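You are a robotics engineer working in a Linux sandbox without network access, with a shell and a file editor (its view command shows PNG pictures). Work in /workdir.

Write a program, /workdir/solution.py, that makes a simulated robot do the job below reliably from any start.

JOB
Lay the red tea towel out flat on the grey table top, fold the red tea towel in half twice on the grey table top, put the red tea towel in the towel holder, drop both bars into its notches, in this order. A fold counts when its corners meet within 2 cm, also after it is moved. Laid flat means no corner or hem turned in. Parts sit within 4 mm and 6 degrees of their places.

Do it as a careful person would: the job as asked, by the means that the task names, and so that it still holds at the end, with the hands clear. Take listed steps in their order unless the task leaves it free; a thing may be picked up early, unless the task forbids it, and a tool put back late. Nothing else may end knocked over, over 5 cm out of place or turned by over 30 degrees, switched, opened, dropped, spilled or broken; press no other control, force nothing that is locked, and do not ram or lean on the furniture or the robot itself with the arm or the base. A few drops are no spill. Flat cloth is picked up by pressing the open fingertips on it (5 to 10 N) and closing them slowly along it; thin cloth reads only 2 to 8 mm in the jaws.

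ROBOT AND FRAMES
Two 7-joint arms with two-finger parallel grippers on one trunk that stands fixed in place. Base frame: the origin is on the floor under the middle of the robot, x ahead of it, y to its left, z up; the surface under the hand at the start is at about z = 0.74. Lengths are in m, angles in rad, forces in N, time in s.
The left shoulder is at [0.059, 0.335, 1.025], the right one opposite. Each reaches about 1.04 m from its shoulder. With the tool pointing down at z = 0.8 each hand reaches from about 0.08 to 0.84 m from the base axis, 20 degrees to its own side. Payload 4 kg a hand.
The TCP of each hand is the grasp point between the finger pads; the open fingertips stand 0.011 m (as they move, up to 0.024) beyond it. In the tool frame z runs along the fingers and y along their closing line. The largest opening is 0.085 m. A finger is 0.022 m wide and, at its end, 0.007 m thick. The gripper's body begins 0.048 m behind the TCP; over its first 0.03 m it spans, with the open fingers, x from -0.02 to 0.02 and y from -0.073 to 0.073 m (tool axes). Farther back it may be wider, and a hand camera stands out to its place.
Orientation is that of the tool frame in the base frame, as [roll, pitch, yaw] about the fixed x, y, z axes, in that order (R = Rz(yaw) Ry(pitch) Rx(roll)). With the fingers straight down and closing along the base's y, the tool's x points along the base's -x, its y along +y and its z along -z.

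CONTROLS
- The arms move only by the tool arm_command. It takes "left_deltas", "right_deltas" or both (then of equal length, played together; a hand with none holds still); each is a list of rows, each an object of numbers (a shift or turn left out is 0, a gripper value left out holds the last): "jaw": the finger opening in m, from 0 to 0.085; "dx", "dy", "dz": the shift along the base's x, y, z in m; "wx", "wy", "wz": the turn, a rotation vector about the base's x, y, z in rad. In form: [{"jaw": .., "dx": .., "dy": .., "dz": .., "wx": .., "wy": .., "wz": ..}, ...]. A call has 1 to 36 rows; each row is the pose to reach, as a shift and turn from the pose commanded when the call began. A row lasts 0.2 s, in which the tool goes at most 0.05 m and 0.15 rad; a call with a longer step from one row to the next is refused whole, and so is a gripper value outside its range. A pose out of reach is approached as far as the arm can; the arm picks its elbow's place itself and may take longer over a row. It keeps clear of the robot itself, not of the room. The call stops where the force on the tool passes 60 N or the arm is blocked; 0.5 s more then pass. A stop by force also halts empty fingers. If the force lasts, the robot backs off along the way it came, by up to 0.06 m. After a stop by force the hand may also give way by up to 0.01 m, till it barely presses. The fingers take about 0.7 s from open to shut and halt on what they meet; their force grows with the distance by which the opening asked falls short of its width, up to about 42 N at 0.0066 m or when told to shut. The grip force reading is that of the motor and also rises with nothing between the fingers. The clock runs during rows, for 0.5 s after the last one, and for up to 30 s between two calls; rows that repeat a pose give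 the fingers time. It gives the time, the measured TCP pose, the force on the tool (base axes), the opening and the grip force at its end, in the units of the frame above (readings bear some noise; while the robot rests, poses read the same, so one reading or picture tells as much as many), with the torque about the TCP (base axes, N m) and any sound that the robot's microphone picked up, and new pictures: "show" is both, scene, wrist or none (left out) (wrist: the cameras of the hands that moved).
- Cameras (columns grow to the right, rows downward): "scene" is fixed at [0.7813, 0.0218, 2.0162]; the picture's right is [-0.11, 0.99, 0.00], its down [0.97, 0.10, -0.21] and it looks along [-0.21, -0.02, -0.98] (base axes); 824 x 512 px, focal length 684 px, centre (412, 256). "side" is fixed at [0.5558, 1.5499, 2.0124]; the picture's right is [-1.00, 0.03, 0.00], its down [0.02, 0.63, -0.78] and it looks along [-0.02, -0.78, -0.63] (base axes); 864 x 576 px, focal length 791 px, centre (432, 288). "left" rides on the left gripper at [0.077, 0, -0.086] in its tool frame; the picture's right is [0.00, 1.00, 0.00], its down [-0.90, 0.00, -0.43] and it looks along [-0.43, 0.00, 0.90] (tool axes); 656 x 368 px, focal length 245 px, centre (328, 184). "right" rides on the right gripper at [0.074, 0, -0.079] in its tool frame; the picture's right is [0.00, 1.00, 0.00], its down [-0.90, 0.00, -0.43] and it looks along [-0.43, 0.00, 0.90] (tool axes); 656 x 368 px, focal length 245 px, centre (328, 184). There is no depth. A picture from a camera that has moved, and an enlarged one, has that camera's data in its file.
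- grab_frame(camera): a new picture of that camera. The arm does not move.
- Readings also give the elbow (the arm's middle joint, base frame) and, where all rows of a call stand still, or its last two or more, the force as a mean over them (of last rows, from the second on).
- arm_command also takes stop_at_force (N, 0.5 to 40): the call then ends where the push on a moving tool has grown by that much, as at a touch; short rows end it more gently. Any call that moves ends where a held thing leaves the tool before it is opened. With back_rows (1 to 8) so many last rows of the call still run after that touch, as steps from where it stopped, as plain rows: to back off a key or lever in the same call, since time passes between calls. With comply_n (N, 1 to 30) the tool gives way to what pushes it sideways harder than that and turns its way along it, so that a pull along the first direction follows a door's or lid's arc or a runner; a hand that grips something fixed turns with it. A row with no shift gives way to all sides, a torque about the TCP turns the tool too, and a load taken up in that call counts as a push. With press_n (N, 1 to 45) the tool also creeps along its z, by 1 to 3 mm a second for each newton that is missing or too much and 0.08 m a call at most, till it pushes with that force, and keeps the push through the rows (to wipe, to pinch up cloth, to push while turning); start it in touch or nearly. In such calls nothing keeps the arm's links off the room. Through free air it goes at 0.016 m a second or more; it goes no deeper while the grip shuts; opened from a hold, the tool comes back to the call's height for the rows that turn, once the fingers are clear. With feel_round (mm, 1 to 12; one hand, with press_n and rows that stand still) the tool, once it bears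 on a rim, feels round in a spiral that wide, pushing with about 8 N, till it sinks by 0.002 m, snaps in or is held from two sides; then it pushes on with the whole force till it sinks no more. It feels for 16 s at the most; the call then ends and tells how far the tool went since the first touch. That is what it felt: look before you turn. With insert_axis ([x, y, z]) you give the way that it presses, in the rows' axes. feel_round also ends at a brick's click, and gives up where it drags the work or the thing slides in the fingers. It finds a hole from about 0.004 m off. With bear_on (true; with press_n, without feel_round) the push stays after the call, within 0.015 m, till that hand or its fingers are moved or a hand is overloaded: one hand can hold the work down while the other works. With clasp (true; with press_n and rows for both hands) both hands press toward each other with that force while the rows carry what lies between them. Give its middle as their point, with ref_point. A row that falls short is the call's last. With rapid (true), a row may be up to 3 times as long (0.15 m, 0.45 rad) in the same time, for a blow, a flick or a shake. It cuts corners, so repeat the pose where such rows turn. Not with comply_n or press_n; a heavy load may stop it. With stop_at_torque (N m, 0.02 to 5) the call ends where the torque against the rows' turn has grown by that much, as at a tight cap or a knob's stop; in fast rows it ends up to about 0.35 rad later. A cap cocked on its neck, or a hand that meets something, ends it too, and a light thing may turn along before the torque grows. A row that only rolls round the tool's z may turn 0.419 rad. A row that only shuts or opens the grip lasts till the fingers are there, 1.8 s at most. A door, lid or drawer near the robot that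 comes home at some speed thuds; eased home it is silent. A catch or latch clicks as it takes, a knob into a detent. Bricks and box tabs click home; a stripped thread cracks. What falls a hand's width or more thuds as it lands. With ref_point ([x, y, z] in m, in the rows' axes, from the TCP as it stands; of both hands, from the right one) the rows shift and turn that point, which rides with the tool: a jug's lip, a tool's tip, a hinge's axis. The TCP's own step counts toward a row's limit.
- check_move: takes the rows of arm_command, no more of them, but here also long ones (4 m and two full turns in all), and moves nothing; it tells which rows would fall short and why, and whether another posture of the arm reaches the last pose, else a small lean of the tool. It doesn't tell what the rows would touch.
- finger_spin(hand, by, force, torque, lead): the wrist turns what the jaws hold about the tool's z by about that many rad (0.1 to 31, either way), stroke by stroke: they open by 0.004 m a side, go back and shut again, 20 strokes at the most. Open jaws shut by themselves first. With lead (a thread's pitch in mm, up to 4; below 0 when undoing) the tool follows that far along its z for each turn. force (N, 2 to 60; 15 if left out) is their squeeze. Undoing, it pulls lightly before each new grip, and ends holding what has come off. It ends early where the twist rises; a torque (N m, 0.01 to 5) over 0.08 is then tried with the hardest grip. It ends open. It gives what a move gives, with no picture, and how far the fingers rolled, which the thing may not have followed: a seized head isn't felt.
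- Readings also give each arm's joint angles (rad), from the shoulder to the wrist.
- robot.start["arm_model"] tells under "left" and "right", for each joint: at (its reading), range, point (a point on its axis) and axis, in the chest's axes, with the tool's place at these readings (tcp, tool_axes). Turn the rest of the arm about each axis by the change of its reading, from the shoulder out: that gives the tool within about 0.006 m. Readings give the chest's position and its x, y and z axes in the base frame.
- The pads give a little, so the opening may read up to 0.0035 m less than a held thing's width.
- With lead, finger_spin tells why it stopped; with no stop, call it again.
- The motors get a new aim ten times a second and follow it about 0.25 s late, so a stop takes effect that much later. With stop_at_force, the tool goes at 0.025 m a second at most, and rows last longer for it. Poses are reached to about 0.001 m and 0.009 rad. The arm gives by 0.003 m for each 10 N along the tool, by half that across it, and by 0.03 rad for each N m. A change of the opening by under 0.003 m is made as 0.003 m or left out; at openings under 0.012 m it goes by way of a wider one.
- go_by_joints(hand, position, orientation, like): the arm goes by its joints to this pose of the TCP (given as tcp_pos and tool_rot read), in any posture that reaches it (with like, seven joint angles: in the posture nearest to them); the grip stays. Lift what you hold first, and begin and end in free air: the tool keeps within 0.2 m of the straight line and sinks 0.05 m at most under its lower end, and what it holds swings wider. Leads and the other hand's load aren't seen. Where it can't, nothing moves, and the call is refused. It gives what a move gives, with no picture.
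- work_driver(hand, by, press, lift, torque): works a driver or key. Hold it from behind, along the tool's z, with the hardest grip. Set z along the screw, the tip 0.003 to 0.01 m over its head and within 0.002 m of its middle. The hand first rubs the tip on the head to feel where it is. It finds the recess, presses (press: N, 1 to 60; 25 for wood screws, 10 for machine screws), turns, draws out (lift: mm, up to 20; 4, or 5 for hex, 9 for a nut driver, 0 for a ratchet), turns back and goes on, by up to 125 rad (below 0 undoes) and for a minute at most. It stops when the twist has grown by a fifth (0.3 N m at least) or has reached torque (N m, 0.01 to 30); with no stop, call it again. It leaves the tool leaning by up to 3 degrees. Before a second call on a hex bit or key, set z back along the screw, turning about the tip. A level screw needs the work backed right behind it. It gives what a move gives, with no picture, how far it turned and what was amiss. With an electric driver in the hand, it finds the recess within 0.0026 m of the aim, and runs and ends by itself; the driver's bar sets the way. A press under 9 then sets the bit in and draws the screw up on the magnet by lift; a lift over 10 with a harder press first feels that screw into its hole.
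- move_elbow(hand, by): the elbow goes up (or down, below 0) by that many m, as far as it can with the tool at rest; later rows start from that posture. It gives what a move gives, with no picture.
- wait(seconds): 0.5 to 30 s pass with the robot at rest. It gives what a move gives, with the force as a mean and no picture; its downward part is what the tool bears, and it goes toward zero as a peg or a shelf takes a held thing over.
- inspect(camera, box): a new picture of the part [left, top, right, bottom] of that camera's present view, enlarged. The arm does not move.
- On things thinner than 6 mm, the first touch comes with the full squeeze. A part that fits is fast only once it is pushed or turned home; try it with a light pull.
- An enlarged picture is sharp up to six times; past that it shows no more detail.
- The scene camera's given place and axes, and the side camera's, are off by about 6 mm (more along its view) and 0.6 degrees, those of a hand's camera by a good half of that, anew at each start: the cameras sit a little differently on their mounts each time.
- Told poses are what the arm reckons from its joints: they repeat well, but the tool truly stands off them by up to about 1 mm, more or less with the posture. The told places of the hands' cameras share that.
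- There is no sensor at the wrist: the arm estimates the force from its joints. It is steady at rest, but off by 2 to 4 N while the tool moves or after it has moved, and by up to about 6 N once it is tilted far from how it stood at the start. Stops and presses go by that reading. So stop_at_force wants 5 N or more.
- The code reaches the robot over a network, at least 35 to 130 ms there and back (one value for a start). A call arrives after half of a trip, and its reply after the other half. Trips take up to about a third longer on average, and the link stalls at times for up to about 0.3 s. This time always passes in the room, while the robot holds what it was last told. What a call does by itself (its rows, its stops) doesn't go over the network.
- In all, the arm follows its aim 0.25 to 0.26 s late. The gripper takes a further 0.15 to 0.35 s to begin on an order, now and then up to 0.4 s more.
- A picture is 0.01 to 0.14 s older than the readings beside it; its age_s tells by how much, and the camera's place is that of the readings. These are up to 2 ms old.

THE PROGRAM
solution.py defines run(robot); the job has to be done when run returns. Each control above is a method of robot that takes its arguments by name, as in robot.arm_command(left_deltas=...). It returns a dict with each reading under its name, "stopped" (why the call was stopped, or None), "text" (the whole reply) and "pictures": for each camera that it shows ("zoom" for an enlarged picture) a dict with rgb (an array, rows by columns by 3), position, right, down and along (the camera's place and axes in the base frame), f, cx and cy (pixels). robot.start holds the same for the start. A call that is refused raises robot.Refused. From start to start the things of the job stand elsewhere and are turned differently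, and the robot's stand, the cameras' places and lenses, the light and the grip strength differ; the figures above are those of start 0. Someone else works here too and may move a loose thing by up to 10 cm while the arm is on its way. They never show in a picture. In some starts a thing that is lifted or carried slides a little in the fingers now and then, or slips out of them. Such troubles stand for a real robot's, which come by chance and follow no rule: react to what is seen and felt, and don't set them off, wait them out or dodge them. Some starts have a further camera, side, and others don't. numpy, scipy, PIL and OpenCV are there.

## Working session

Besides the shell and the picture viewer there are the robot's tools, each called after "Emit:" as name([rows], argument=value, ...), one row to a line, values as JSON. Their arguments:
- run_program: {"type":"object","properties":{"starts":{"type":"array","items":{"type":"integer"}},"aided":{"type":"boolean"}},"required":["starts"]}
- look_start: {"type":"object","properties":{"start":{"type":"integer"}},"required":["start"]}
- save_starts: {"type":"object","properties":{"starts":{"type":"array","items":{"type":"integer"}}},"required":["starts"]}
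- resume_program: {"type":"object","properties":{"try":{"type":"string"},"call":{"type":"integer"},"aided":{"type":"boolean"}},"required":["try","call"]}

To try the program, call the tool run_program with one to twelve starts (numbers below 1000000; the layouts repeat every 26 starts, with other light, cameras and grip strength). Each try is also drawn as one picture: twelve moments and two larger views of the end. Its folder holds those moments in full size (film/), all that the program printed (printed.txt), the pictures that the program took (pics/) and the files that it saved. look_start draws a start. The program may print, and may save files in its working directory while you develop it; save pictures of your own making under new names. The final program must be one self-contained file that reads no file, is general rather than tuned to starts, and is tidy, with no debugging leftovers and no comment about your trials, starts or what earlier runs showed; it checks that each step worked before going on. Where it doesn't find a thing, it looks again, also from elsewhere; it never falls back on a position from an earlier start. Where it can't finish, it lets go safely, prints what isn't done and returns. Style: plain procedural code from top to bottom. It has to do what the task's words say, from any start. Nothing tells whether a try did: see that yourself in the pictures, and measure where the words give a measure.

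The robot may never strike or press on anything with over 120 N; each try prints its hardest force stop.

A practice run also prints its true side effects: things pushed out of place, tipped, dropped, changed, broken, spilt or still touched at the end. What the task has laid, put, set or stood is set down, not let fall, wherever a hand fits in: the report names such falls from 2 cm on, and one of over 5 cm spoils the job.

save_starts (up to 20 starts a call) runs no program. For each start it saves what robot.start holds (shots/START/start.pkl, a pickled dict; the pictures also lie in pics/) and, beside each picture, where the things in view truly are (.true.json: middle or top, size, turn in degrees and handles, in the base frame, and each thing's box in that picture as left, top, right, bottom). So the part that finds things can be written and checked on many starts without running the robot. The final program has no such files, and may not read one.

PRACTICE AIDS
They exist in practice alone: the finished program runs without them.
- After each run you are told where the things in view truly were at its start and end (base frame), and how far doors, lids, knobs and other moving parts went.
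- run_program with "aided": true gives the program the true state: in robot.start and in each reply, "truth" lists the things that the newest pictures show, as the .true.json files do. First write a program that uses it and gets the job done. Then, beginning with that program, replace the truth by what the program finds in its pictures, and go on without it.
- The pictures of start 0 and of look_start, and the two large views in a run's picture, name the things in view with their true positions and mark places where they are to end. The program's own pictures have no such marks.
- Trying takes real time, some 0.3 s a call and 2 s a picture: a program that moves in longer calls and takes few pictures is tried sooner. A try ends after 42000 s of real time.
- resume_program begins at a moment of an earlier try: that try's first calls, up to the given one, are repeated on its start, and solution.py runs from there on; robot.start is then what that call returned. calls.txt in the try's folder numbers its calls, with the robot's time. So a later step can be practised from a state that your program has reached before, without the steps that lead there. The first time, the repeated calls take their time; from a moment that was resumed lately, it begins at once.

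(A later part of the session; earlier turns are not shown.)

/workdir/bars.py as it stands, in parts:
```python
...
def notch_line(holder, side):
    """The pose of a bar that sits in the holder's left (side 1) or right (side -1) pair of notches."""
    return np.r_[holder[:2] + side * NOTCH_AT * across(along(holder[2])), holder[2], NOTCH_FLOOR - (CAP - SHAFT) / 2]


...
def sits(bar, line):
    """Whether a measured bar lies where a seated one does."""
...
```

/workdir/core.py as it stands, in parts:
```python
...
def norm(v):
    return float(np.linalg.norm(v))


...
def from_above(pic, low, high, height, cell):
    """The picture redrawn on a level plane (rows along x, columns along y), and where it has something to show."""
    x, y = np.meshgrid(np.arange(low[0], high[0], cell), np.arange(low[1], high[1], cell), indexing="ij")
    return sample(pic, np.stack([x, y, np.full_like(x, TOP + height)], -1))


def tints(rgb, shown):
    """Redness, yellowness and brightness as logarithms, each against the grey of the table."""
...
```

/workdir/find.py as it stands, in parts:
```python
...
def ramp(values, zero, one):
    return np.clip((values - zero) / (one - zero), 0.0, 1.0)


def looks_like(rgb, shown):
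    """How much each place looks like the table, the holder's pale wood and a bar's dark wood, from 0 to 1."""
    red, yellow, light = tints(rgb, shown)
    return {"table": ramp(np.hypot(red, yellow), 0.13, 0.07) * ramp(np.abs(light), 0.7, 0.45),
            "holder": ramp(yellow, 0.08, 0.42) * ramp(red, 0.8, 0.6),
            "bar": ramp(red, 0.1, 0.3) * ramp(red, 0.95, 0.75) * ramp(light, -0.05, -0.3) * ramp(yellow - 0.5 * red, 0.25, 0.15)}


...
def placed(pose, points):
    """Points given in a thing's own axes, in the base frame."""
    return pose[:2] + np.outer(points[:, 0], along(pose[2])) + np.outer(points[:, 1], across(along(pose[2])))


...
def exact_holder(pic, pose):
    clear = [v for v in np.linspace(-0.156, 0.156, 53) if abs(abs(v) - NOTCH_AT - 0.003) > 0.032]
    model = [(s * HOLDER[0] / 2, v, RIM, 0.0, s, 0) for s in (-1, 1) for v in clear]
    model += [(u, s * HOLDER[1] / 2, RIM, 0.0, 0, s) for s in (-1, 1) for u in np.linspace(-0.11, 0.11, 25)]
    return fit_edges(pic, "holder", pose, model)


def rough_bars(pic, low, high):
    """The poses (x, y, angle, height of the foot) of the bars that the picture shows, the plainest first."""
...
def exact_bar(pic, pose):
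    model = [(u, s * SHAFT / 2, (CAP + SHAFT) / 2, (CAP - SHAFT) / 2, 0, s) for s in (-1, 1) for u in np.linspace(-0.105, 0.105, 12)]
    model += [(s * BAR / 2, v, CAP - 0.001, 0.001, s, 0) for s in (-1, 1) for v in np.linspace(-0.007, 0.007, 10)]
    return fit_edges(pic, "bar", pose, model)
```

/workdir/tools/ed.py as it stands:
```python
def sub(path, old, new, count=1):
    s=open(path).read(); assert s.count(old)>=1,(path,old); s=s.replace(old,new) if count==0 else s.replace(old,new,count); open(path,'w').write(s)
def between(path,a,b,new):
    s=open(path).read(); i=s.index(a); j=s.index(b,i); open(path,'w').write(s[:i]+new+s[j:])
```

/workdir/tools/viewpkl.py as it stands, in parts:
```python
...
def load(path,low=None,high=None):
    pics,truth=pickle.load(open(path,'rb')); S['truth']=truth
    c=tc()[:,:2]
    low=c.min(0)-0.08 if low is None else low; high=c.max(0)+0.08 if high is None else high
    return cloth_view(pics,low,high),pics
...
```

View /tmp/m.jpg

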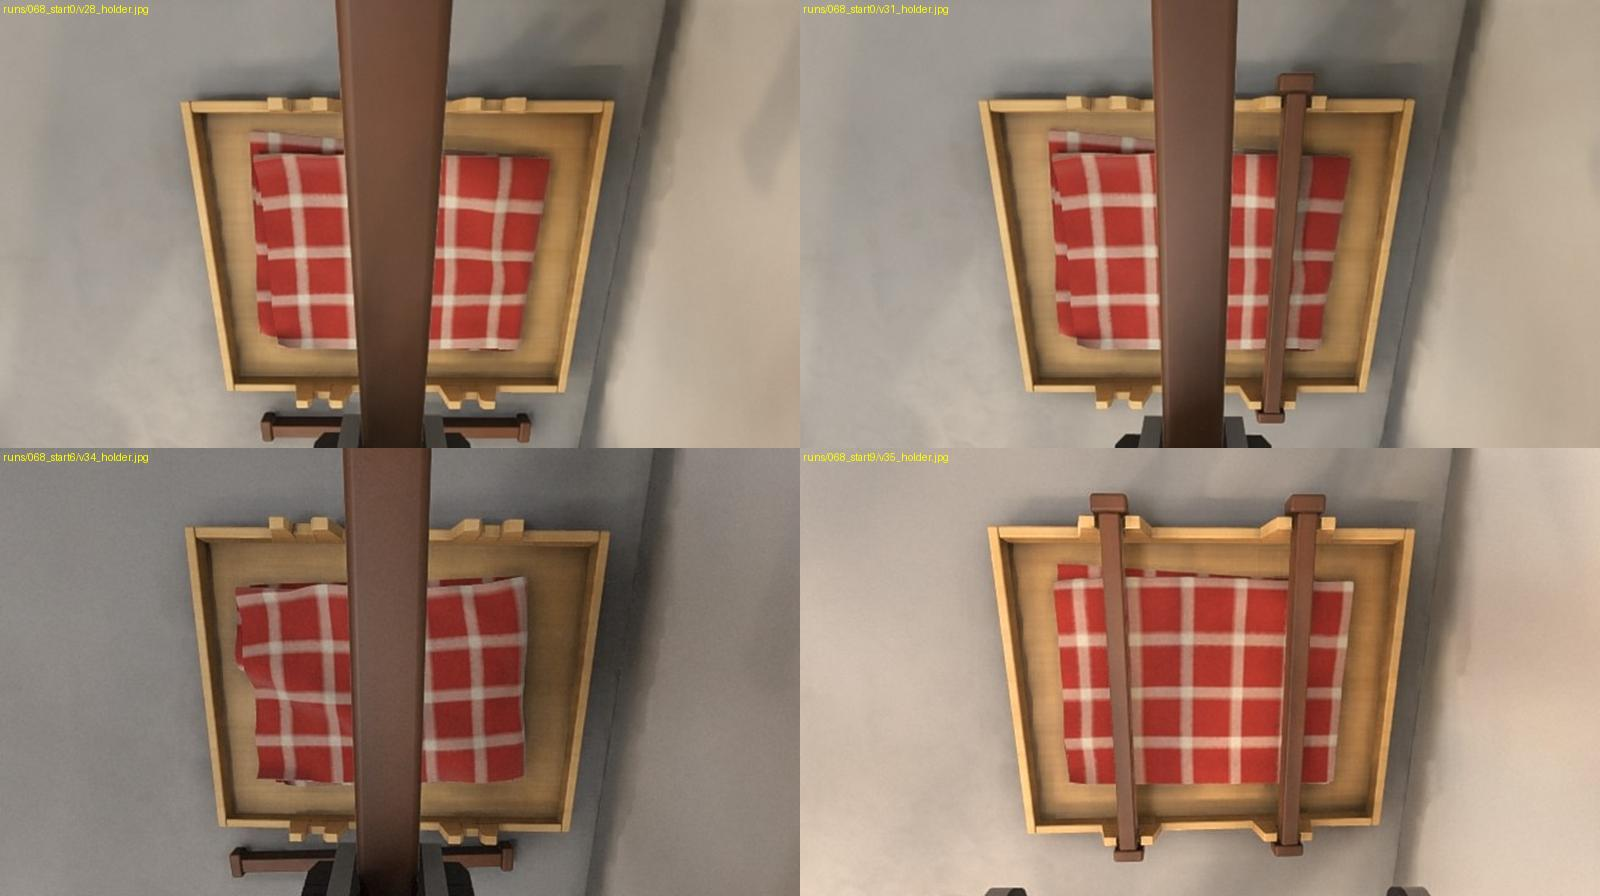

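```bash
cd /workdir; cat > tools/barchk.py <<'EOF'
import glob,pickle,sys
for f in ('core','find','cloth','fold','bars','main','dev'): exec(open(f'/workdir/{f}.py').read())
def log(*a): pass
ims=[]
for f in ['runs/068_start0/v29_holder.pkl','runs/068_start9/v35_holder.pkl']+sorted(glob.glob('runs/068_start6/v*_holder.pkl'))[3:4]+sorted(glob.glob('runs/068_start10/v*_holder.pkl'))[-1:]:
    pic,tr=pickle.load(open(f,'rb')); h=[t for t in tr if t['name']=='towel holder' and 'centre' in t][0]['centre']; h=np.array(h[:2])
    rgb,shown=from_above(pic,h-.22,h+.22,.06,.001)
    lk=looks_like(rgb,shown)['bar']; r,y,l=tints(rgb,shown)
    print(f,[(t['centre']) for t in tr if t['name']=='dark wooden bar' and 'centre' in t],'bar tint',[np.round(c[150:290,150].mean(),2) for c in (r,y,l)],'red',[np.round(np.percentile(c[150:290,180:260],80 if i==0 else 20),2) for i,c in enumerate((r,y,l))])
    ims.append(np.vstack([rgb,np.dstack([lk*255]*3)]))
cv2.imwrite('/tmp/m.jpg',np.hstack(ims)[...,::-1].astype(np.uint8))
EOF
python3 tools/barchk.py
```

```text
runs/068_start0/v29_holder.pkl [[0.518, -0.343, 0.793], [0.341, -0.274, 0.751]] bar tint [np.float32(0.31), np.float32(0.19), np.float32(-0.6)] red [np.float32(1.0), np.float32(0.07), np.float32(-0.9)]
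runs/068_start9/v35_holder.pkl [[0.668, -0.694, 0.793], [0.667, -0.554, 0.793]] bar tint [np.float32(0.31), np.float32(0.2), np.float32(-0.75)] red [np.float32(0.99), np.float32(0.06), np.float32(-1.05)]
runs/068_start6/v35_holder.pkl [[0.718, -0.344, 0.793], [0.554, -0.252, 0.751]] bar tint [np.float32(0.29), np.float32(0.18), np.float32(-0.67)] red [np.float32(1.0), np.float32(0.07), np.float32(-0.99)]
runs/068_start10/v50_holder.pkl [[0.667, -0.394, 0.793], [0.668, -0.254, 0.793]] bar tint [np.float32(0.27), np.float32(0.16), np.float32(-0.69)] red [np.float32(1.0), np.float32(0.06), np.float32(-0.98)]
```

View /tmp/m.jpg

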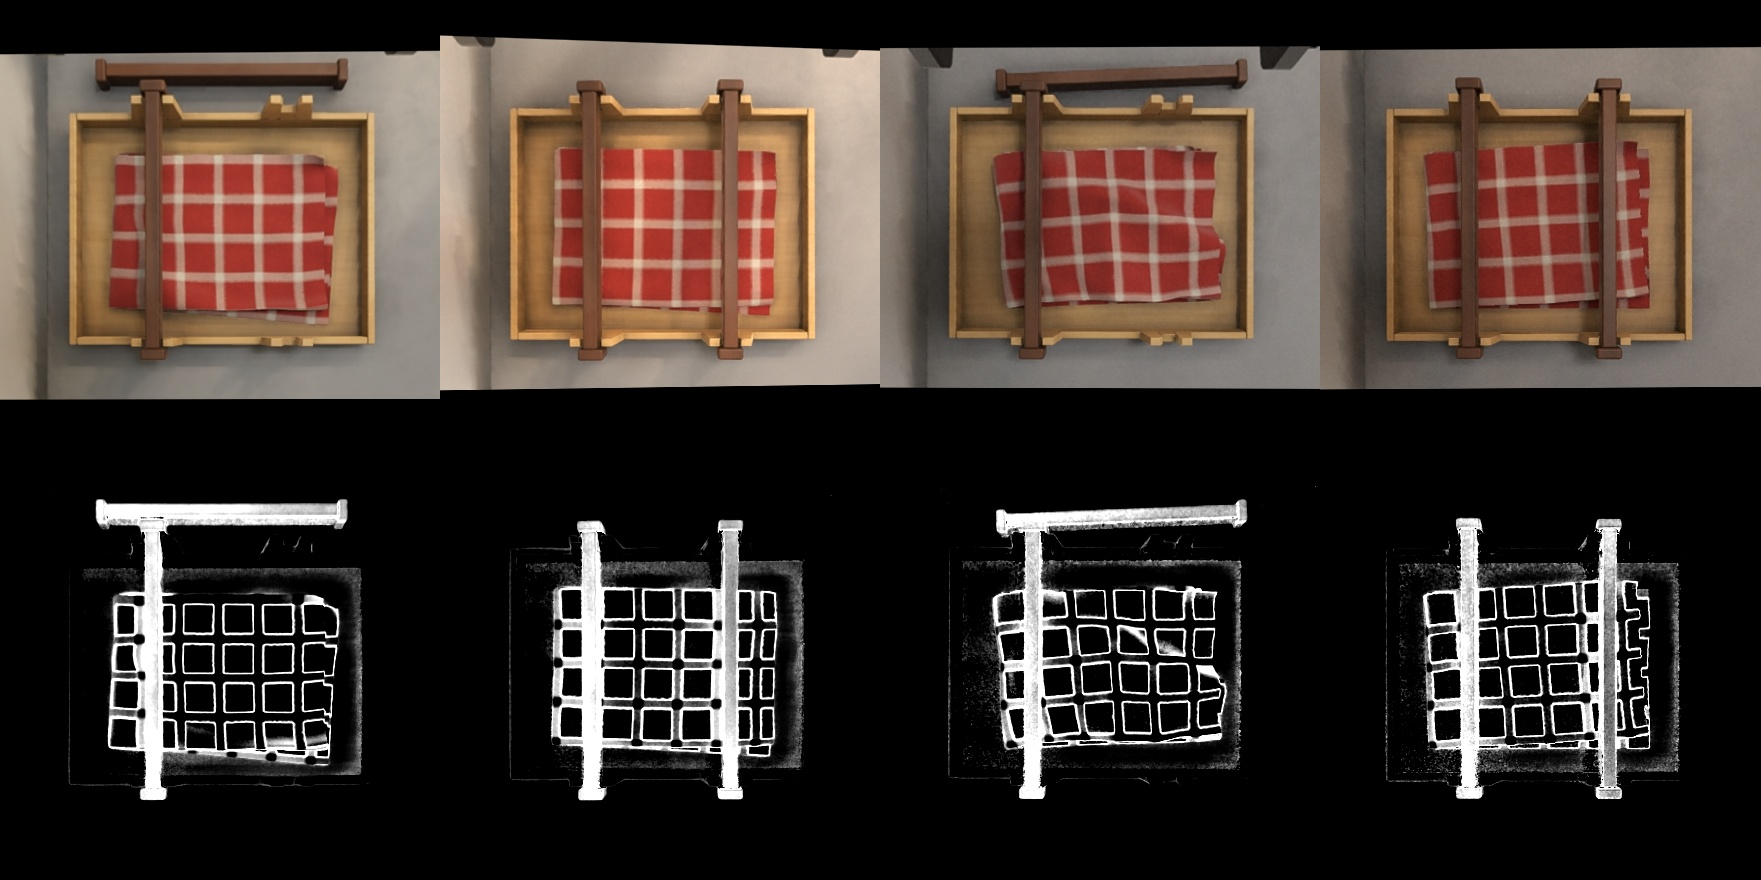

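```bash
cd /workdir; cat > tools/barchk2.py <<'EOF'
import glob,pickle,sys
from multiprocessing import Pool
for f in ('core','find','cloth','fold','bars','main','dev'): exec(open(f'/workdir/{f}.py').read())
def log(*a): pass
_ll=looks_like
def ll2(rgb,shown):
    d=_ll(rgb,shown); red,yellow,light=tints(rgb,shown); d['bar']=d['bar']*ramp(yellow-0.3*red,-0.03,0.03); return d
def cover(pic,line):
    rgb,shown=from_above(pic,line[:2]-.2,line[:2]+.2,line[3]+.018,.002)
    like=looks_like(rgb,shown)['bar']
    spots=placed(line,np.outer(np.linspace(-.13,.13,53),[1,0]))
    return float(np.mean(ndimage.map_coordinates(like,((spots-line[:2]+.2)/.002).T,order=1)))
def one(f):
    global looks_like
    pic,tr=pickle.load(open(f,'rb'))
    if not tr: return ''
    H=[t for t in tr if t['name']=='towel holder' and 'centre' in t]
    B=[t['centre'] for t in tr if t['name']=='dark wooden bar' and 'centre' in t]
    if any(b[2]>.83 for b in B) or not H: return ''
    h=np.array(H[0]['centre'][:2]); out=f[5:]+' '+str(np.round(np.array(B)-[*h,.751],3).tolist())
    for L in (_ll,ll2):
        looks_like=L
        bs=rough_bars(pic,h-.3,h+.3)
        out+=' | '+str([np.round(b[:2]-h,3).tolist()+[b[3]] for b in bs]).replace('np.float64','')
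        if 'holder' in f: out+=' c'+str([round(cover(pic,notch_line(np.r_[h,0,0],s)),2) for s in (-1,1)])
    return out
fs=sorted(glob.glob('runs/068_*/v*_holder.pkl')+glob.glob('runs/068_*/v*_bar.pkl')+glob.glob('runs/041_*/v*_holder.pkl')+glob.glob('runs/053_*/v*_holder.pkl'))
with Pool(4) as p:
    for o in p.map(one,fs):
        if o: print(o)
EOF
nproc; time python3 tools/barchk2.py | cut -c1-260
```

```text
2
041_start13/v01_holder.pkl [[-0.234, 0.087, 0.0], [-0.165, 0.005, 0.0]] | [[-0.14, 0.016, (0.041999999999999996)], [-0.168, -0.024, (0.0)]] c[0.04, 0.04] | [[-0.14, 0.016, (0.041999999999999996)], [-0.168, -0.024, (0.0)]] c[0.04, 0.04]
041_start13/v04_holder.pkl [[-0.234, 0.087, 0.0], [-0.165, 0.005, 0.0]] | [[-0.168, 0.004, (0.0)], [-0.14, 0.016, (0.041999999999999996)]] c[0.12, 0.23] | [[-0.168, 0.004, (0.0)], [-0.14, 0.016, (0.041999999999999996)]] c[0.04, 0.07]
041_start13/v07_holder.pkl [[0.002, -0.07, 0.042], [-0.165, 0.005, 0.0]] | [[-0.14, 0.016, (0.041999999999999996)], [-0.168, 0.004, (0.0)]] c[0.89, 0.21] | [[0.0, -0.068, (0.055)], [-0.14, 0.016, (0.041999999999999996)]] c[0.89, 0.07]
041_start13/v10_holder.pkl [[0.002, -0.07, 0.042], [0.0, 0.071, 0.042]] | [[0.004, -0.068, (0.055)], [0.0, 0.068, (0.055)]] c[0.89, 0.72] | [[0.004, -0.068, (0.055)], [0.0, 0.068, (0.055)]] c[0.89, 0.68]
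041_start13/v12_holder.pkl [[0.002, -0.07, 0.042], [0.016, 0.018, 0.028]] | [[0.004, -0.068, (0.055)], [0.012, 0.02, (0.02)]] c[0.9, 0.19] | [[0.004, -0.068, (0.055)], [0.012, 0.02, (0.02)]] c[0.9, 0.03]
041_start13/v15_holder.pkl [[0.002, -0.07, 0.042], [0.0, 0.07, 0.042]] | [[0.004, -0.068, (0.055)], [0.0, 0.068, (0.055)]] c[0.88, 0.72] | [[0.004, -0.068, (0.055)], [0.0, 0.068, (0.055)]] c[0.88, 0.69]
053_start13/v26_holder.pkl [[-0.234, 0.087, 0.0], [-0.165, 0.005, 0.0]] | [[-0.168, 0.004, (0.0)], [-0.14, 0.016, (0.041999999999999996)]] c[0.02, 0.03] | [[-0.168, 0.004, (0.0)], [-0.14, 0.016, (0.041999999999999996)]] c[0.02, 0.03]
053_start13/v30_holder.pkl [[-0.234, 0.087, 0.0], [-0.165, 0.005, 0.0]] | [[-0.14, 0.016, (0.041999999999999996)], [-0.168, -0.024, (0.0)]] c[0.33, 0.13] | [[-0.14, 0.016, (0.041999999999999996)], [-0.168, -0.024, (0.0)]] c[0.06, 0.09]
053_start13/v33_holder.pkl [[0.0, -0.069, 0.042], [-0.165, 0.005, 0.0]] | [[-0.152, 0.008, (0.02)], [0.0, -0.068, (0.055)]] c[0.92, 0.12] | [[0.0, -0.068, (0.055)], [-0.14, 0.016, (0.041999999999999996)]] c[0.92, 0.08]
053_start13/v36_holder.pkl [[0.0, -0.069, 0.042], [-0.001, 0.071, 0.042]] | [[0.0, -0.068, (0.055)], [0.0, 0.068, (0.055)]] c[0.94, 0.68] | [[0.0, -0.068, (0.055)], [0.0, 0.068, (0.055)]] c[0.94, 0.67]
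068_start0/v22_holder.pkl [[-0.234, 0.011, 0.0], [-0.177, 0.0, 0.0]] | [[-0.144, -0.012, (0.055)], [-0.176, -0.0, (0.0)]] c[0.01, 0.01] | [[-0.144, -0.012, (0.055)], [-0.176, -0.0, (0.0)]] c[0.01, 0.01]
068_start0/v26_holder.pkl [[-0.234, 0.011, 0.0], [-0.177, 0.0, 0.0]] | [[-0.176, -0.0, (0.0)], [-0.144, -0.016, (0.055)]] c[0.08, 0.14] | [[-0.176, -0.0, (0.0)], [-0.144, -0.016, (0.055)]] c[0.03, 0.05]
068_start0/v27_bar.pkl [[-0.234, 0.011, 0.0], [-0.177, 0.0, 0.0]] | [[-0.18, -0.004, (0.0)], [-0.236, 0.008, (0.0)]] | [[-0.236, 0.008, (0.0)], [-0.18, -0.004, (0.0)]]
068_start0/v29_holder.pkl [[0.0, -0.069, 0.042], [-0.177, 0.0, 0.0]] | [[-0.164, -0.004, (0.02)], [0.004, -0.072, (0.02)]] c[0.92, 0.14] | [[-0.008, -0.068, (0.055)], [-0.164, -0.004, (0.02)]] c[0.92, 0.05]
068_start0/v30_bar.pkl [[0.0, -0.069, 0.042], [-0.177, 0.0, 0.0]] | [[-0.176, -0.0, (0.0)]] | [[-0.176, -0.0, (0.0)]]
068_start0/v32_holder.pkl [[0.0, -0.069, 0.042], [-0.001, -0.069, 0.064]] | [[-0.004, -0.068, (0.055)]] c[0.96, 0.15] | [[-0.004, -0.068, (0.055)]] c[0.96, 0.06]
068_start0/v33_holder.pkl [[0.0, -0.069, 0.042], [-0.001, -0.069, 0.064]] | [[-0.004, -0.068, (0.055)]] c[0.97, 0.15] | [[-0.004, -0.068, (0.055)]] c[0.97, 0.05]
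068_start0/v34_holder.pkl [[0.0, -0.069, 0.042], [-0.001, -0.069, 0.064]] | [[-0.004, -0.068, (0.055)]] c[0.96, 0.15] | [[-0.004, -0.068, (0.055)]] c[0.96, 0.05]
068_start0/v35_holder.pkl [[0.0, -0.069, 0.042], [-0.001, -0.069, 0.064]] | [[-0.004, -0.068, (0.055)]] c[0.97, 0.15] | [[-0.004, -0.068, (0.055)]] c[0.97, 0.05]
068_start0/v36_holder.pkl [[0.0, -0.069, 0.042], [-0.001, -0.069, 0.064]] | [[-0.004, -0.068, (0.055)]] c[0.96, 0.15] | [[-0.004, -0.068, (0.055)]] c[0.96, 0.06]
068_start0/v37_holder.pkl [[0.0, -0.069, 0.042], [-0.001, -0.069, 0.064]] | [[-0.004, -0.068, (0.055)]] c[0.96, 0.15] | [[-0.004, -0.068, (0.055)]] c[0.96, 0.05]
068_start10/v37_holder.pkl [[-0.251, -0.004, 0.0], [-0.183, -0.015, 0.0]] | [[-0.184, -0.012, (0.0)], [-0.152, -0.032, (0.055)]] c[0.02, 0.02] | [[-0.184, -0.012, (0.0)], [-0.152, -0.032, (0.055)]] c[0.02, 0.02]
068_start10/v41_holder.pkl [[-0.251, -0.004, 0.0], [-0.183, -0.015, 0.0]] | [[-0.184, -0.012, (0.0)], [-0.152, 0.008, (0.055)]] c[0.16, 0.15] | [[-0.184, -0.012, (0.0)], [-0.152, 0.008, (0.055)]] c[0.05, 0.05]
068_start10/v42_bar.pkl [[-0.251, -0.004, 0.0], [-0.183, -0.015, 0.0]] | [[-0.252, -0.008, (0.0)], [-0.184, -0.016, (0.0)]] | [[-0.252, -0.008, (0.0)], [-0.184, -0.016, (0.0)]]
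068_start10/v44_holder.pkl [[-0.001, -0.07, 0.042], [-0.183, -0.015, 0.0]] | [[-0.184, -0.012, (0.0)], [0.004, -0.072, (0.055)]] c[0.76, 0.15] | [[0.004, -0.072, (0.055)], [-0.176, -0.024, (0.02)]] c[0.74, 0.05]
068_start10/v45_bar.pkl [[-0.001, -0.07, 0.042], [-0.183, -0.015, 0.0]] | [] | [[-0.004, -0.072, (0.041999999999999996)]]
068_start10/v46_bar.pkl [[-0.001, -0.07, 0.042], [-0.183, -0.015, 0.0]] | [[0.088, 0.0, (0.02)]] | [[0.06, -0.088, (0.0)]]
068_start10/v47_bar.pkl [[-0.001, -0.07, 0.042], [-0.183, -0.015, 0.0]] | [[0.084, -0.008, (0.0)]] | [[0.052, -0.088, (0.0)]]
068_start10/v48_bar.pkl [[-0.001, -0.07, 0.042], [-0.183, -0.015, 0.0]] | [[-0.184, -0.024, (0.02)]] | [[-0.184, -0.024, (0.02)]]
068_start10/v50_holder.pkl [[-0.001, -0.07, 0.042], [0.0, 0.07, 0.042]] | [[0.0, -0.068, (0.055)], [-0.004, 0.068, (0.041999999999999996)]] c[0.82, 0.62] | [[0.0, -0.072, (0.055)], [-0.004, 0.068, (0.041999999999999996)]] c[0.8, 0.57]
068_start4/v36_holder.pkl [[-0.244, 0.033, 0.0], [-0.184, 0.041, 0.0]] | [[-0.184, 0.04, (0.0)], [-0.156, 0.048, (0.041999999999999996)]] c[0.02, 0.03] | [[-0.184, 0.04, (0.0)], [-0.156, 0.048, (0.041999999999999996)]] c[0.02, 0.03]
068_start4/v39_holder.pkl [[-0.244, 0.033, 0.0], [-0.184, 0.041, 0.0]] | [[-0.156, 0.048, (0.041999999999999996)], [-0.184, 0.036, (0.0)]] c[0.02, 0.03] | [[-0.156, 0.048, (0.041999999999999996)], [-0.184, 0.036, (0.0)]] c[0.02, 0.03]
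068_start6/v28_holder.pkl [[-0.223, 0.01, 0.0], [-0.164, 0.022, 0.0]] | [[-0.164, -0.012, (0.0)], [-0.14, 0.036, (0.055)]] c[0.02, 0.02] | [[-0.164, -0.012, (0.0)], [-0.14, 0.036, (0.055)]] c[0.01, 0.02]
068_start6/v32_holder.pkl [[-0.223, 0.01, 0.0], [-0.164, 0.022, 0.0]] | [[-0.156, 0.02, (0.02)], [0.08, 0.032, (0.02)]] c[0.17, 0.14] | [[-0.156, 0.02, (0.02)]] c[0.03, 0.04]
068_start6/v33_bar.pkl [[-0.223, 0.01, 0.0], [-0.164, 0.022, 0.0]] | [[-0.224, 0.008, (0.0)], [-0.164, 0.02, (0.0)]] | [[-0.224, 0.008, (0.0)], [-0.164, 0.02, (0.0)]]
068_start6/v35_holder.pkl [[0.0, -0.07, 0.042], [-0.164, 0.022, 0.0]] | [[-0.164, 0.012, (0.0)], [-0.004, -0.068, (0.055)]] c[0.83, 0.15] | [[-0.004, -0.068, (0.055)], [-0.164, 0.012, (0.0)]] c[0.82, 0.04]
068_start6/v36_bar.pkl [[0.0, -0.07, 0.042], [-0.164, 0.022, 0.0]] | [[-0.164, 0.016, (0.02)]] | [[-0.164, 0.016, (0.02)]]
068_start6/v38_holder.pkl [[0.0, -0.07, 0.042], [-0.001, -0.07, 0.064]] | [[-0.004, -0.068, (0.055)]] c[0.85, 0.16] | [[-0.004, -0.068, (0.055)]] c[0.85, 0.04]
068_start6/v39_holder.pkl [[0.0, -0.07, 0.042], [-0.001, -0.07, 0.064]] | [[-0.004, -0.068, (0.055)]] c[0.86, 0.15] | [[-0.004, -0.068, (0.055)]] c[0.86, 0.03]
068_start6/v40_holder.pkl [[0.0, -0.07, 0.042], [-0.001, -0.07, 0.064]] | [[-0.004, -0.068, (0.055)]] c[0.87, 0.14] | [[-0.004, -0.068, (0.055)]] c[0.87, 0.03]
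068_start6/v41_holder.pkl [[0.0, -0.07, 0.042], [-0.001, -0.07, 0.064]] | [[-0.004, -0.068, (0.055)]] c[0.85, 0.15] | [[-0.004, -0.068, (0.055)]] c[0.85, 0.04]
068_start6/v42_bar.pkl [[0.0, -0.07, 0.042], [-0.001, -0.07, 0.064]] | [[0.084, 0.02, (0.0)]] | []
068_start6/v43_holder.pkl [[0.0, -0.07, 0.042], [-0.001, -0.07, 0.064]] | [[-0.004, -0.068, (0.055)]] c[0.86, 0.16] | [[0.0, -0.068, (0.055)]] c[0.86, 0.04]
068_start6/v44_holder.pkl [[0.0, -0.07, 0.042], [-0.001, -0.07, 0.064]] | [[-0.004, -0.068, (0.055)]] c[0.86, 0.14] | [[0.0, -0.068, (0.055)]] c[0.86, 0.03]
068_start6/v45_bar.pkl [[0.0, -0.07, 0.042], [-0.001, -0.07, 0.064]] | [[0.084, 0.016, (0.0)]] | []
068_start9/v22_holder.pkl [[-0.242, 0.002, 0.0], [-0.174, 0.001, 0.0]] | [[-0.164, 0.004, (0.02)]] c[0.01, 0.01] | [[-0.164, 0.004, (0.02)]] c[0.01, 0.01]
068_start9/v26_holder.pkl [[-0.242, 0.002, 0.0], [-0.174, 0.001, 0.0]] | [[-0.164, -0.008, (0.02)], [0.084, 0.004, (0.041999999999999996)]] c[0.13, 0.13] | [[-0.164, -0.008, (0.02)]] c[0.06, 0.05]
068_start9/v27_bar.pkl [[-0.242, 0.002, 0.0], [-0.174, 0.001, 0.0]] | [[-0.24, 0.0, (0.0)]] | [[-0.24, 0.0, (0.0)]]
068_start9/v29_holder.pkl [[0.0, -0.07, 0.042], [-0.174, 0.001, 0.0]] | [[-0.164, -0.008, (0.02)], [-0.008, -0.068, (0.055)]] c[0.97, 0.13] | [[0.008, -0.076, (0.02)], [-0.164, -0.008, (0.02)]] c[0.97, 0.05]
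068_start9/v30_bar.pkl [[0.0, -0.07, 0.042], [-0.174, 0.001, 0.0]] | [[-0.172, -0.024, (0.0)]] | [[-0.172, -0.024, (0.0)]]
068_start9/v32_holder.pkl [[0.0, -0.07, 0.042], [-0.001, -0.07, 0.064]] | [[-0.004, -0.072, (0.055)], [0.084, 0.004, (0.041999999999999996)]] c[0.99, 0.14] | [[-0.004, -0.072, (0.055)]] c[0.99, 0.05]
068_start9/v33_bar.pkl [[0.0, -0.07, 0.042], [-0.001, -0.07, 0.064]] | [[0.02, -0.068, (0.041999999999999996)]] | [[0.02, -0.068, (0.041999999999999996)]]
068_start9/v35_holder.pkl [[0.0, -0.07, 0.042], [-0.001, 0.07, 0.042]] | [[0.0, -0.068, (0.055)], [0.0, 0.068, (0.055)]] c[0.96, 0.78] | [[0.0, -0.068, (0.055)], [0.0, 0.068, (0.041999999999999996)]] c[0.96, 0.78]
real	0m43.524s
user	1m16.988s
sys	0m2.729s
```

```bash
cd /workdir; python3 - <<'EOF'
exec(open('tools/ed.py').read())
sub('find.py','''ramp(yellow - 0.5 * red, 0.25, 0.15)}''','''ramp(yellow - 0.5 * red, 0.25, 0.15) * ramp(yellow - 0.3 * red, -0.03, 0.03)}''')
EOF
cat > tools/barchk3.py <<'EOF'
import glob,pickle,sys
for f in ('core','find','cloth','fold','bars','main','dev'): exec(open(f'/workdir/{f}.py').read())
def log(*a): print('    ',*a)
fs=sorted(glob.glob('runs/068_*/v*_holder.pkl')+glob.glob('runs/041_*/v*_holder.pkl')+glob.glob('runs/053_*/v*_holder.pkl'))
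for f in fs:
    pic,tr=pickle.load(open(f,'rb'))
    H=[t for t in tr if t['name']=='towel holder' and 'centre' in t]
    B=[t['centre'] for t in tr if t['name']=='dark wooden bar' and 'centre' in t]
    if any(b[2]>.80 for b in B) or not any(b[2]>.79 for b in B): continue
    h=exact_holder(pic,np.r_[H[0]['centre'][:2],0,0]); print(f,h.round(4),B); dz=h[3]; h[3]=0
    for s in (-1,1):
        line=notch_line(h,s)
        if any(norm(np.array(b[:2])-line[:2])<.01 for b in B): print('   ',s,sits(exact_bar(pic,line),line))
EOF
python3 tools/barchk3.py
```

```text
runs/041_start13/v07_holder.pkl [ 0.5682 -0.3227  0.0042 -0.0026] [[0.57, -0.394, 0.793], [0.403, -0.319, 0.751]]
     seated? [0.0002, 0.0012, -0.0057, 0.0068] ('bar', 38, 44, 0.0002)
    -1 False
runs/041_start13/v10_holder.pkl [ 0.5681 -0.3229  0.0048 -0.0028] [[0.57, -0.394, 0.793], [0.568, -0.253, 0.793]]
     seated? [0.0012, -0.001, -0.0017, -0.0028] ('bar', 40, 44, 0.00022)
    -1 True
    1 False
runs/041_start13/v12_holder.pkl [ 0.5683 -0.3224  0.005  -0.0027] [[0.57, -0.393, 0.793], [0.584, -0.305, 0.779]]
     seated? [0.0013, -0.0012, -0.0035, -0.003] ('bar', 41, 44, 0.00023)
    -1 True
runs/041_start13/v15_holder.pkl [ 0.568  -0.3223  0.0052 -0.0025] [[0.57, -0.393, 0.793], [0.568, -0.253, 0.793]]
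     seated? [0.0013, -0.001, -0.0024, -0.0028] ('bar', 41, 44, 0.00022)
    -1 True
     seated? [-0.0002, 0.0007, 0.0014, -0.0023] ('bar', 35, 44, 0.00017)
    1 True
runs/053_start13/v33_holder.pkl [ 0.5685 -0.323   0.0041 -0.0025] [[0.568, -0.393, 0.793], [0.403, -0.319, 0.751]]
     seated? [-0.0015, 0.0015, -0.0093, 0.0043] ('bar', 38, 44, 0.00024)
    -1 True
runs/053_start13/v36_holder.pkl [ 0.5685 -0.3232  0.0043 -0.0026] [[0.568, -0.393, 0.793], [0.567, -0.253, 0.793]]
     seated? [-0.0008, -0.0, -0.0061, -0.0024] ('bar', 42, 44, 0.00027)
    -1 True
     seated? [-0.0015, 0.0014, -0.0047, -0.0027] ('bar', 38, 44, 0.00019)
    1 True
runs/068_start0/v29_holder.pkl [ 0.518  -0.2725  0.0019 -0.0032] [[0.518, -0.343, 0.793], [0.341, -0.274, 0.751]]
     seated? [-0.0027, 0.004, -0.0007, 0.0189] ('bar', 36, 44, 1e-05)
    -1 False
runs/068_start10/v44_holder.pkl [ 0.6664 -0.3253  0.0016 -0.0019] [[0.667, -0.394, 0.793], [0.485, -0.339, 0.751]]
     seated? [-0.0009, -0.0006, -0.0029, -0.0013] ('bar', 34, 44, 3e-05)
    -1 True
runs/068_start10/v50_holder.pkl [ 0.6668 -0.3251  0.0009 -0.002 ] [[0.667, -0.394, 0.793], [0.668, -0.254, 0.793]]
     seated? [-0.001, -0.0004, 0.0014, -0.0016] ('bar', 39, 44, 0.00022)
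    -1 True
     seated? [-0.0002, -0.0005, 0.0007, -0.0022] ('bar', 40, 44, 0.00023)
    1 True
runs/068_start6/v35_holder.pkl [ 0.7173 -0.2723 -0.0027 -0.004 ] [[0.718, -0.344, 0.793], [0.554, -0.252, 0.751]]
     seated? [-0.0027, 0.0008, -0.003, 0.0056] ('bar', 38, 44, 0.00028)
    -1 False
runs/068_start9/v29_holder.pkl [ 0.6682 -0.6242  0.0016 -0.0026] [[0.668, -0.694, 0.793], [0.494, -0.623, 0.751]]
     seated? [-0.0052, 0.0037, 0.0053, 0.0142] ('bar', 40, 44, 0.00024)
    -1 False
runs/068_start9/v35_holder.pkl [ 0.6682 -0.6241  0.002  -0.0029] [[0.668, -0.694, 0.793], [0.667, -0.554, 0.793]]
     seated? [-0.0004, -0.0022, 0.006, -0.0031] ('bar', 40, 44, 0.00017)
    -1 True
     seated? [-0.0011, 0.0009, -0.0041, -0.0033] ('bar', 35, 44, 4e-05)
    1 True
```

```bash
cd /workdir; for s in 0 4 6 9 10; do echo == $s; grep -A1 -E "^\[(survey|laid|free|stack|in)\]" runs/068_start$s/log.txt | grep -v '^--' | paste - - | python3 -c "
import sys,ast,re,numpy as np
rows=[]
for l in sys.stdin:
    tag=l[1:l.index(']')]; c=np.array(ast.literal_eval(l[l.index('[[',l.index('\t')):l.index(']]',l.index('\t'))+2]))
    rows.append((tag,c))
for tag,c in rows[-11:]:
    if tag!='laid': print(tag,[(int(p[0]*1000),int(p[1]*1000),int(round((p[2]-.74)*1000))) for p in c])
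"; done
```

```text
== 0
survey [(726, -4, 29), (410, -8, 11), (431, 480, 1), (698, 451, 7)]
survey [(726, -4, 29), (410, -8, 11), (431, 480, 1), (698, 451, 7)]
survey [(374, -30, 1), (721, -19, 5), (719, 456, 16), (381, 465, 1)]
survey [(719, -29, 15), (378, -23, 14), (376, 466, 1), (724, 458, 14)]
survey [(374, -68, 1), (377, -56, 16), (373, 431, 3), (373, 430, 1)]
free [(376, 420, 24), (370, 418, 4), (368, 421, 2), (369, 420, 1)]
stack [(376, 420, 24), (370, 418, 4), (368, 421, 2), (369, 420, 1)]
in [(444, -164, 33), (448, -145, 12), (447, -143, 11), (448, -142, 9)]
== 4
survey [(667, 35, 11), (398, 33, 1), (417, -457, 1), (702, -421, 2)]
survey [(382, 60, 1), (721, 54, 16), (737, -428, 1), (392, -430, 1)]
survey [(714, 58, 16), (379, 58, 1), (382, -435, 7), (711, -418, 16)]
survey [(380, 55, 1), (718, 56, 15), (745, -424, 1), (399, -437, 1)]
survey [(374, 84, 1), (378, 83, 1), (375, -414, 4), (375, -408, 5)]
free [(372, 72, 1), (376, 71, 1), (364, 73, 9), (471, -34, 7)]
stack [(372, 72, 1), (376, 71, 1), (364, 73, 9), (471, -34, 7)]
== 6
survey [(511, -44, 3), (825, -30, 11), (818, 458, 11), (496, 441, 7)]
survey [(513, -47, 10), (812, -38, 7), (799, 456, 9), (492, 422, 12)]
survey [(810, -28, 8), (534, -65, 1), (468, 425, 1), (790, 429, 20)]
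survey [(495, -41, 7), (833, -22, 17), (824, 459, 10), (483, 443, 14)]
survey [(469, -72, 11), (469, -74, 1), (473, 423, 6), (472, 410, 14)]
free [(643, 364, 5), (482, 427, 19), (472, 409, 5), (471, 396, 13)]
stack [(643, 364, 5), (482, 427, 19), (472, 409, 5), (471, 396, 13)]
in [(803, -196, 12), (639, -148, 27), (633, -162, 13), (633, -173, 21)]
== 9
survey [(467, 125, 1), (730, 87, 3), (733, -377, 27), (447, -373, 1)]
survey [(467, 125, 1), (730, 87, 3), (733, -377, 27), (447, -373, 1)]
survey [(768, 102, 11), (419, 103, 1), (417, -386, 1), (757, -381, 16)]
survey [(421, 93, 1), (757, 87, 18), (782, -389, 12), (440, -403, 1)]
survey [(415, 137, 2), (419, 134, 1), (418, -360, 1), (417, -357, 2)]
free [(412, 128, 2), (416, 125, 1), (411, 127, 15), (408, 128, 11)]
stack [(412, 128, 2), (416, 125, 1), (411, 127, 15), (408, 128, 11)]
in [(594, -497, 10), (598, -498, 9), (590, -500, 25), (588, -498, 19)]
== 10
survey [(435, 406, 1), (745, 392, 18), (751, -85, 6), (450, -91, 1)]
survey [(784, 405, 7), (441, 408, 4), (417, -78, 1), (758, -79, 16)]
survey [(430, 418, 1), (783, 402, 6), (762, -77, 16), (429, -77, 1)]
survey [(415, 368, 11), (416, 359, 4), (421, -132, 1), (416, -127, 1)]
free [(422, 360, 7), (423, 354, 1), (428, 360, 25), (424, 362, 15)]
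stack [(422, 360, 7), (423, 354, 1), (428, 360, 25), (424, 362, 15)]
in [(583, -203, 14), (585, -203, 9), (579, -217, 30), (584, -203, 22)]
```

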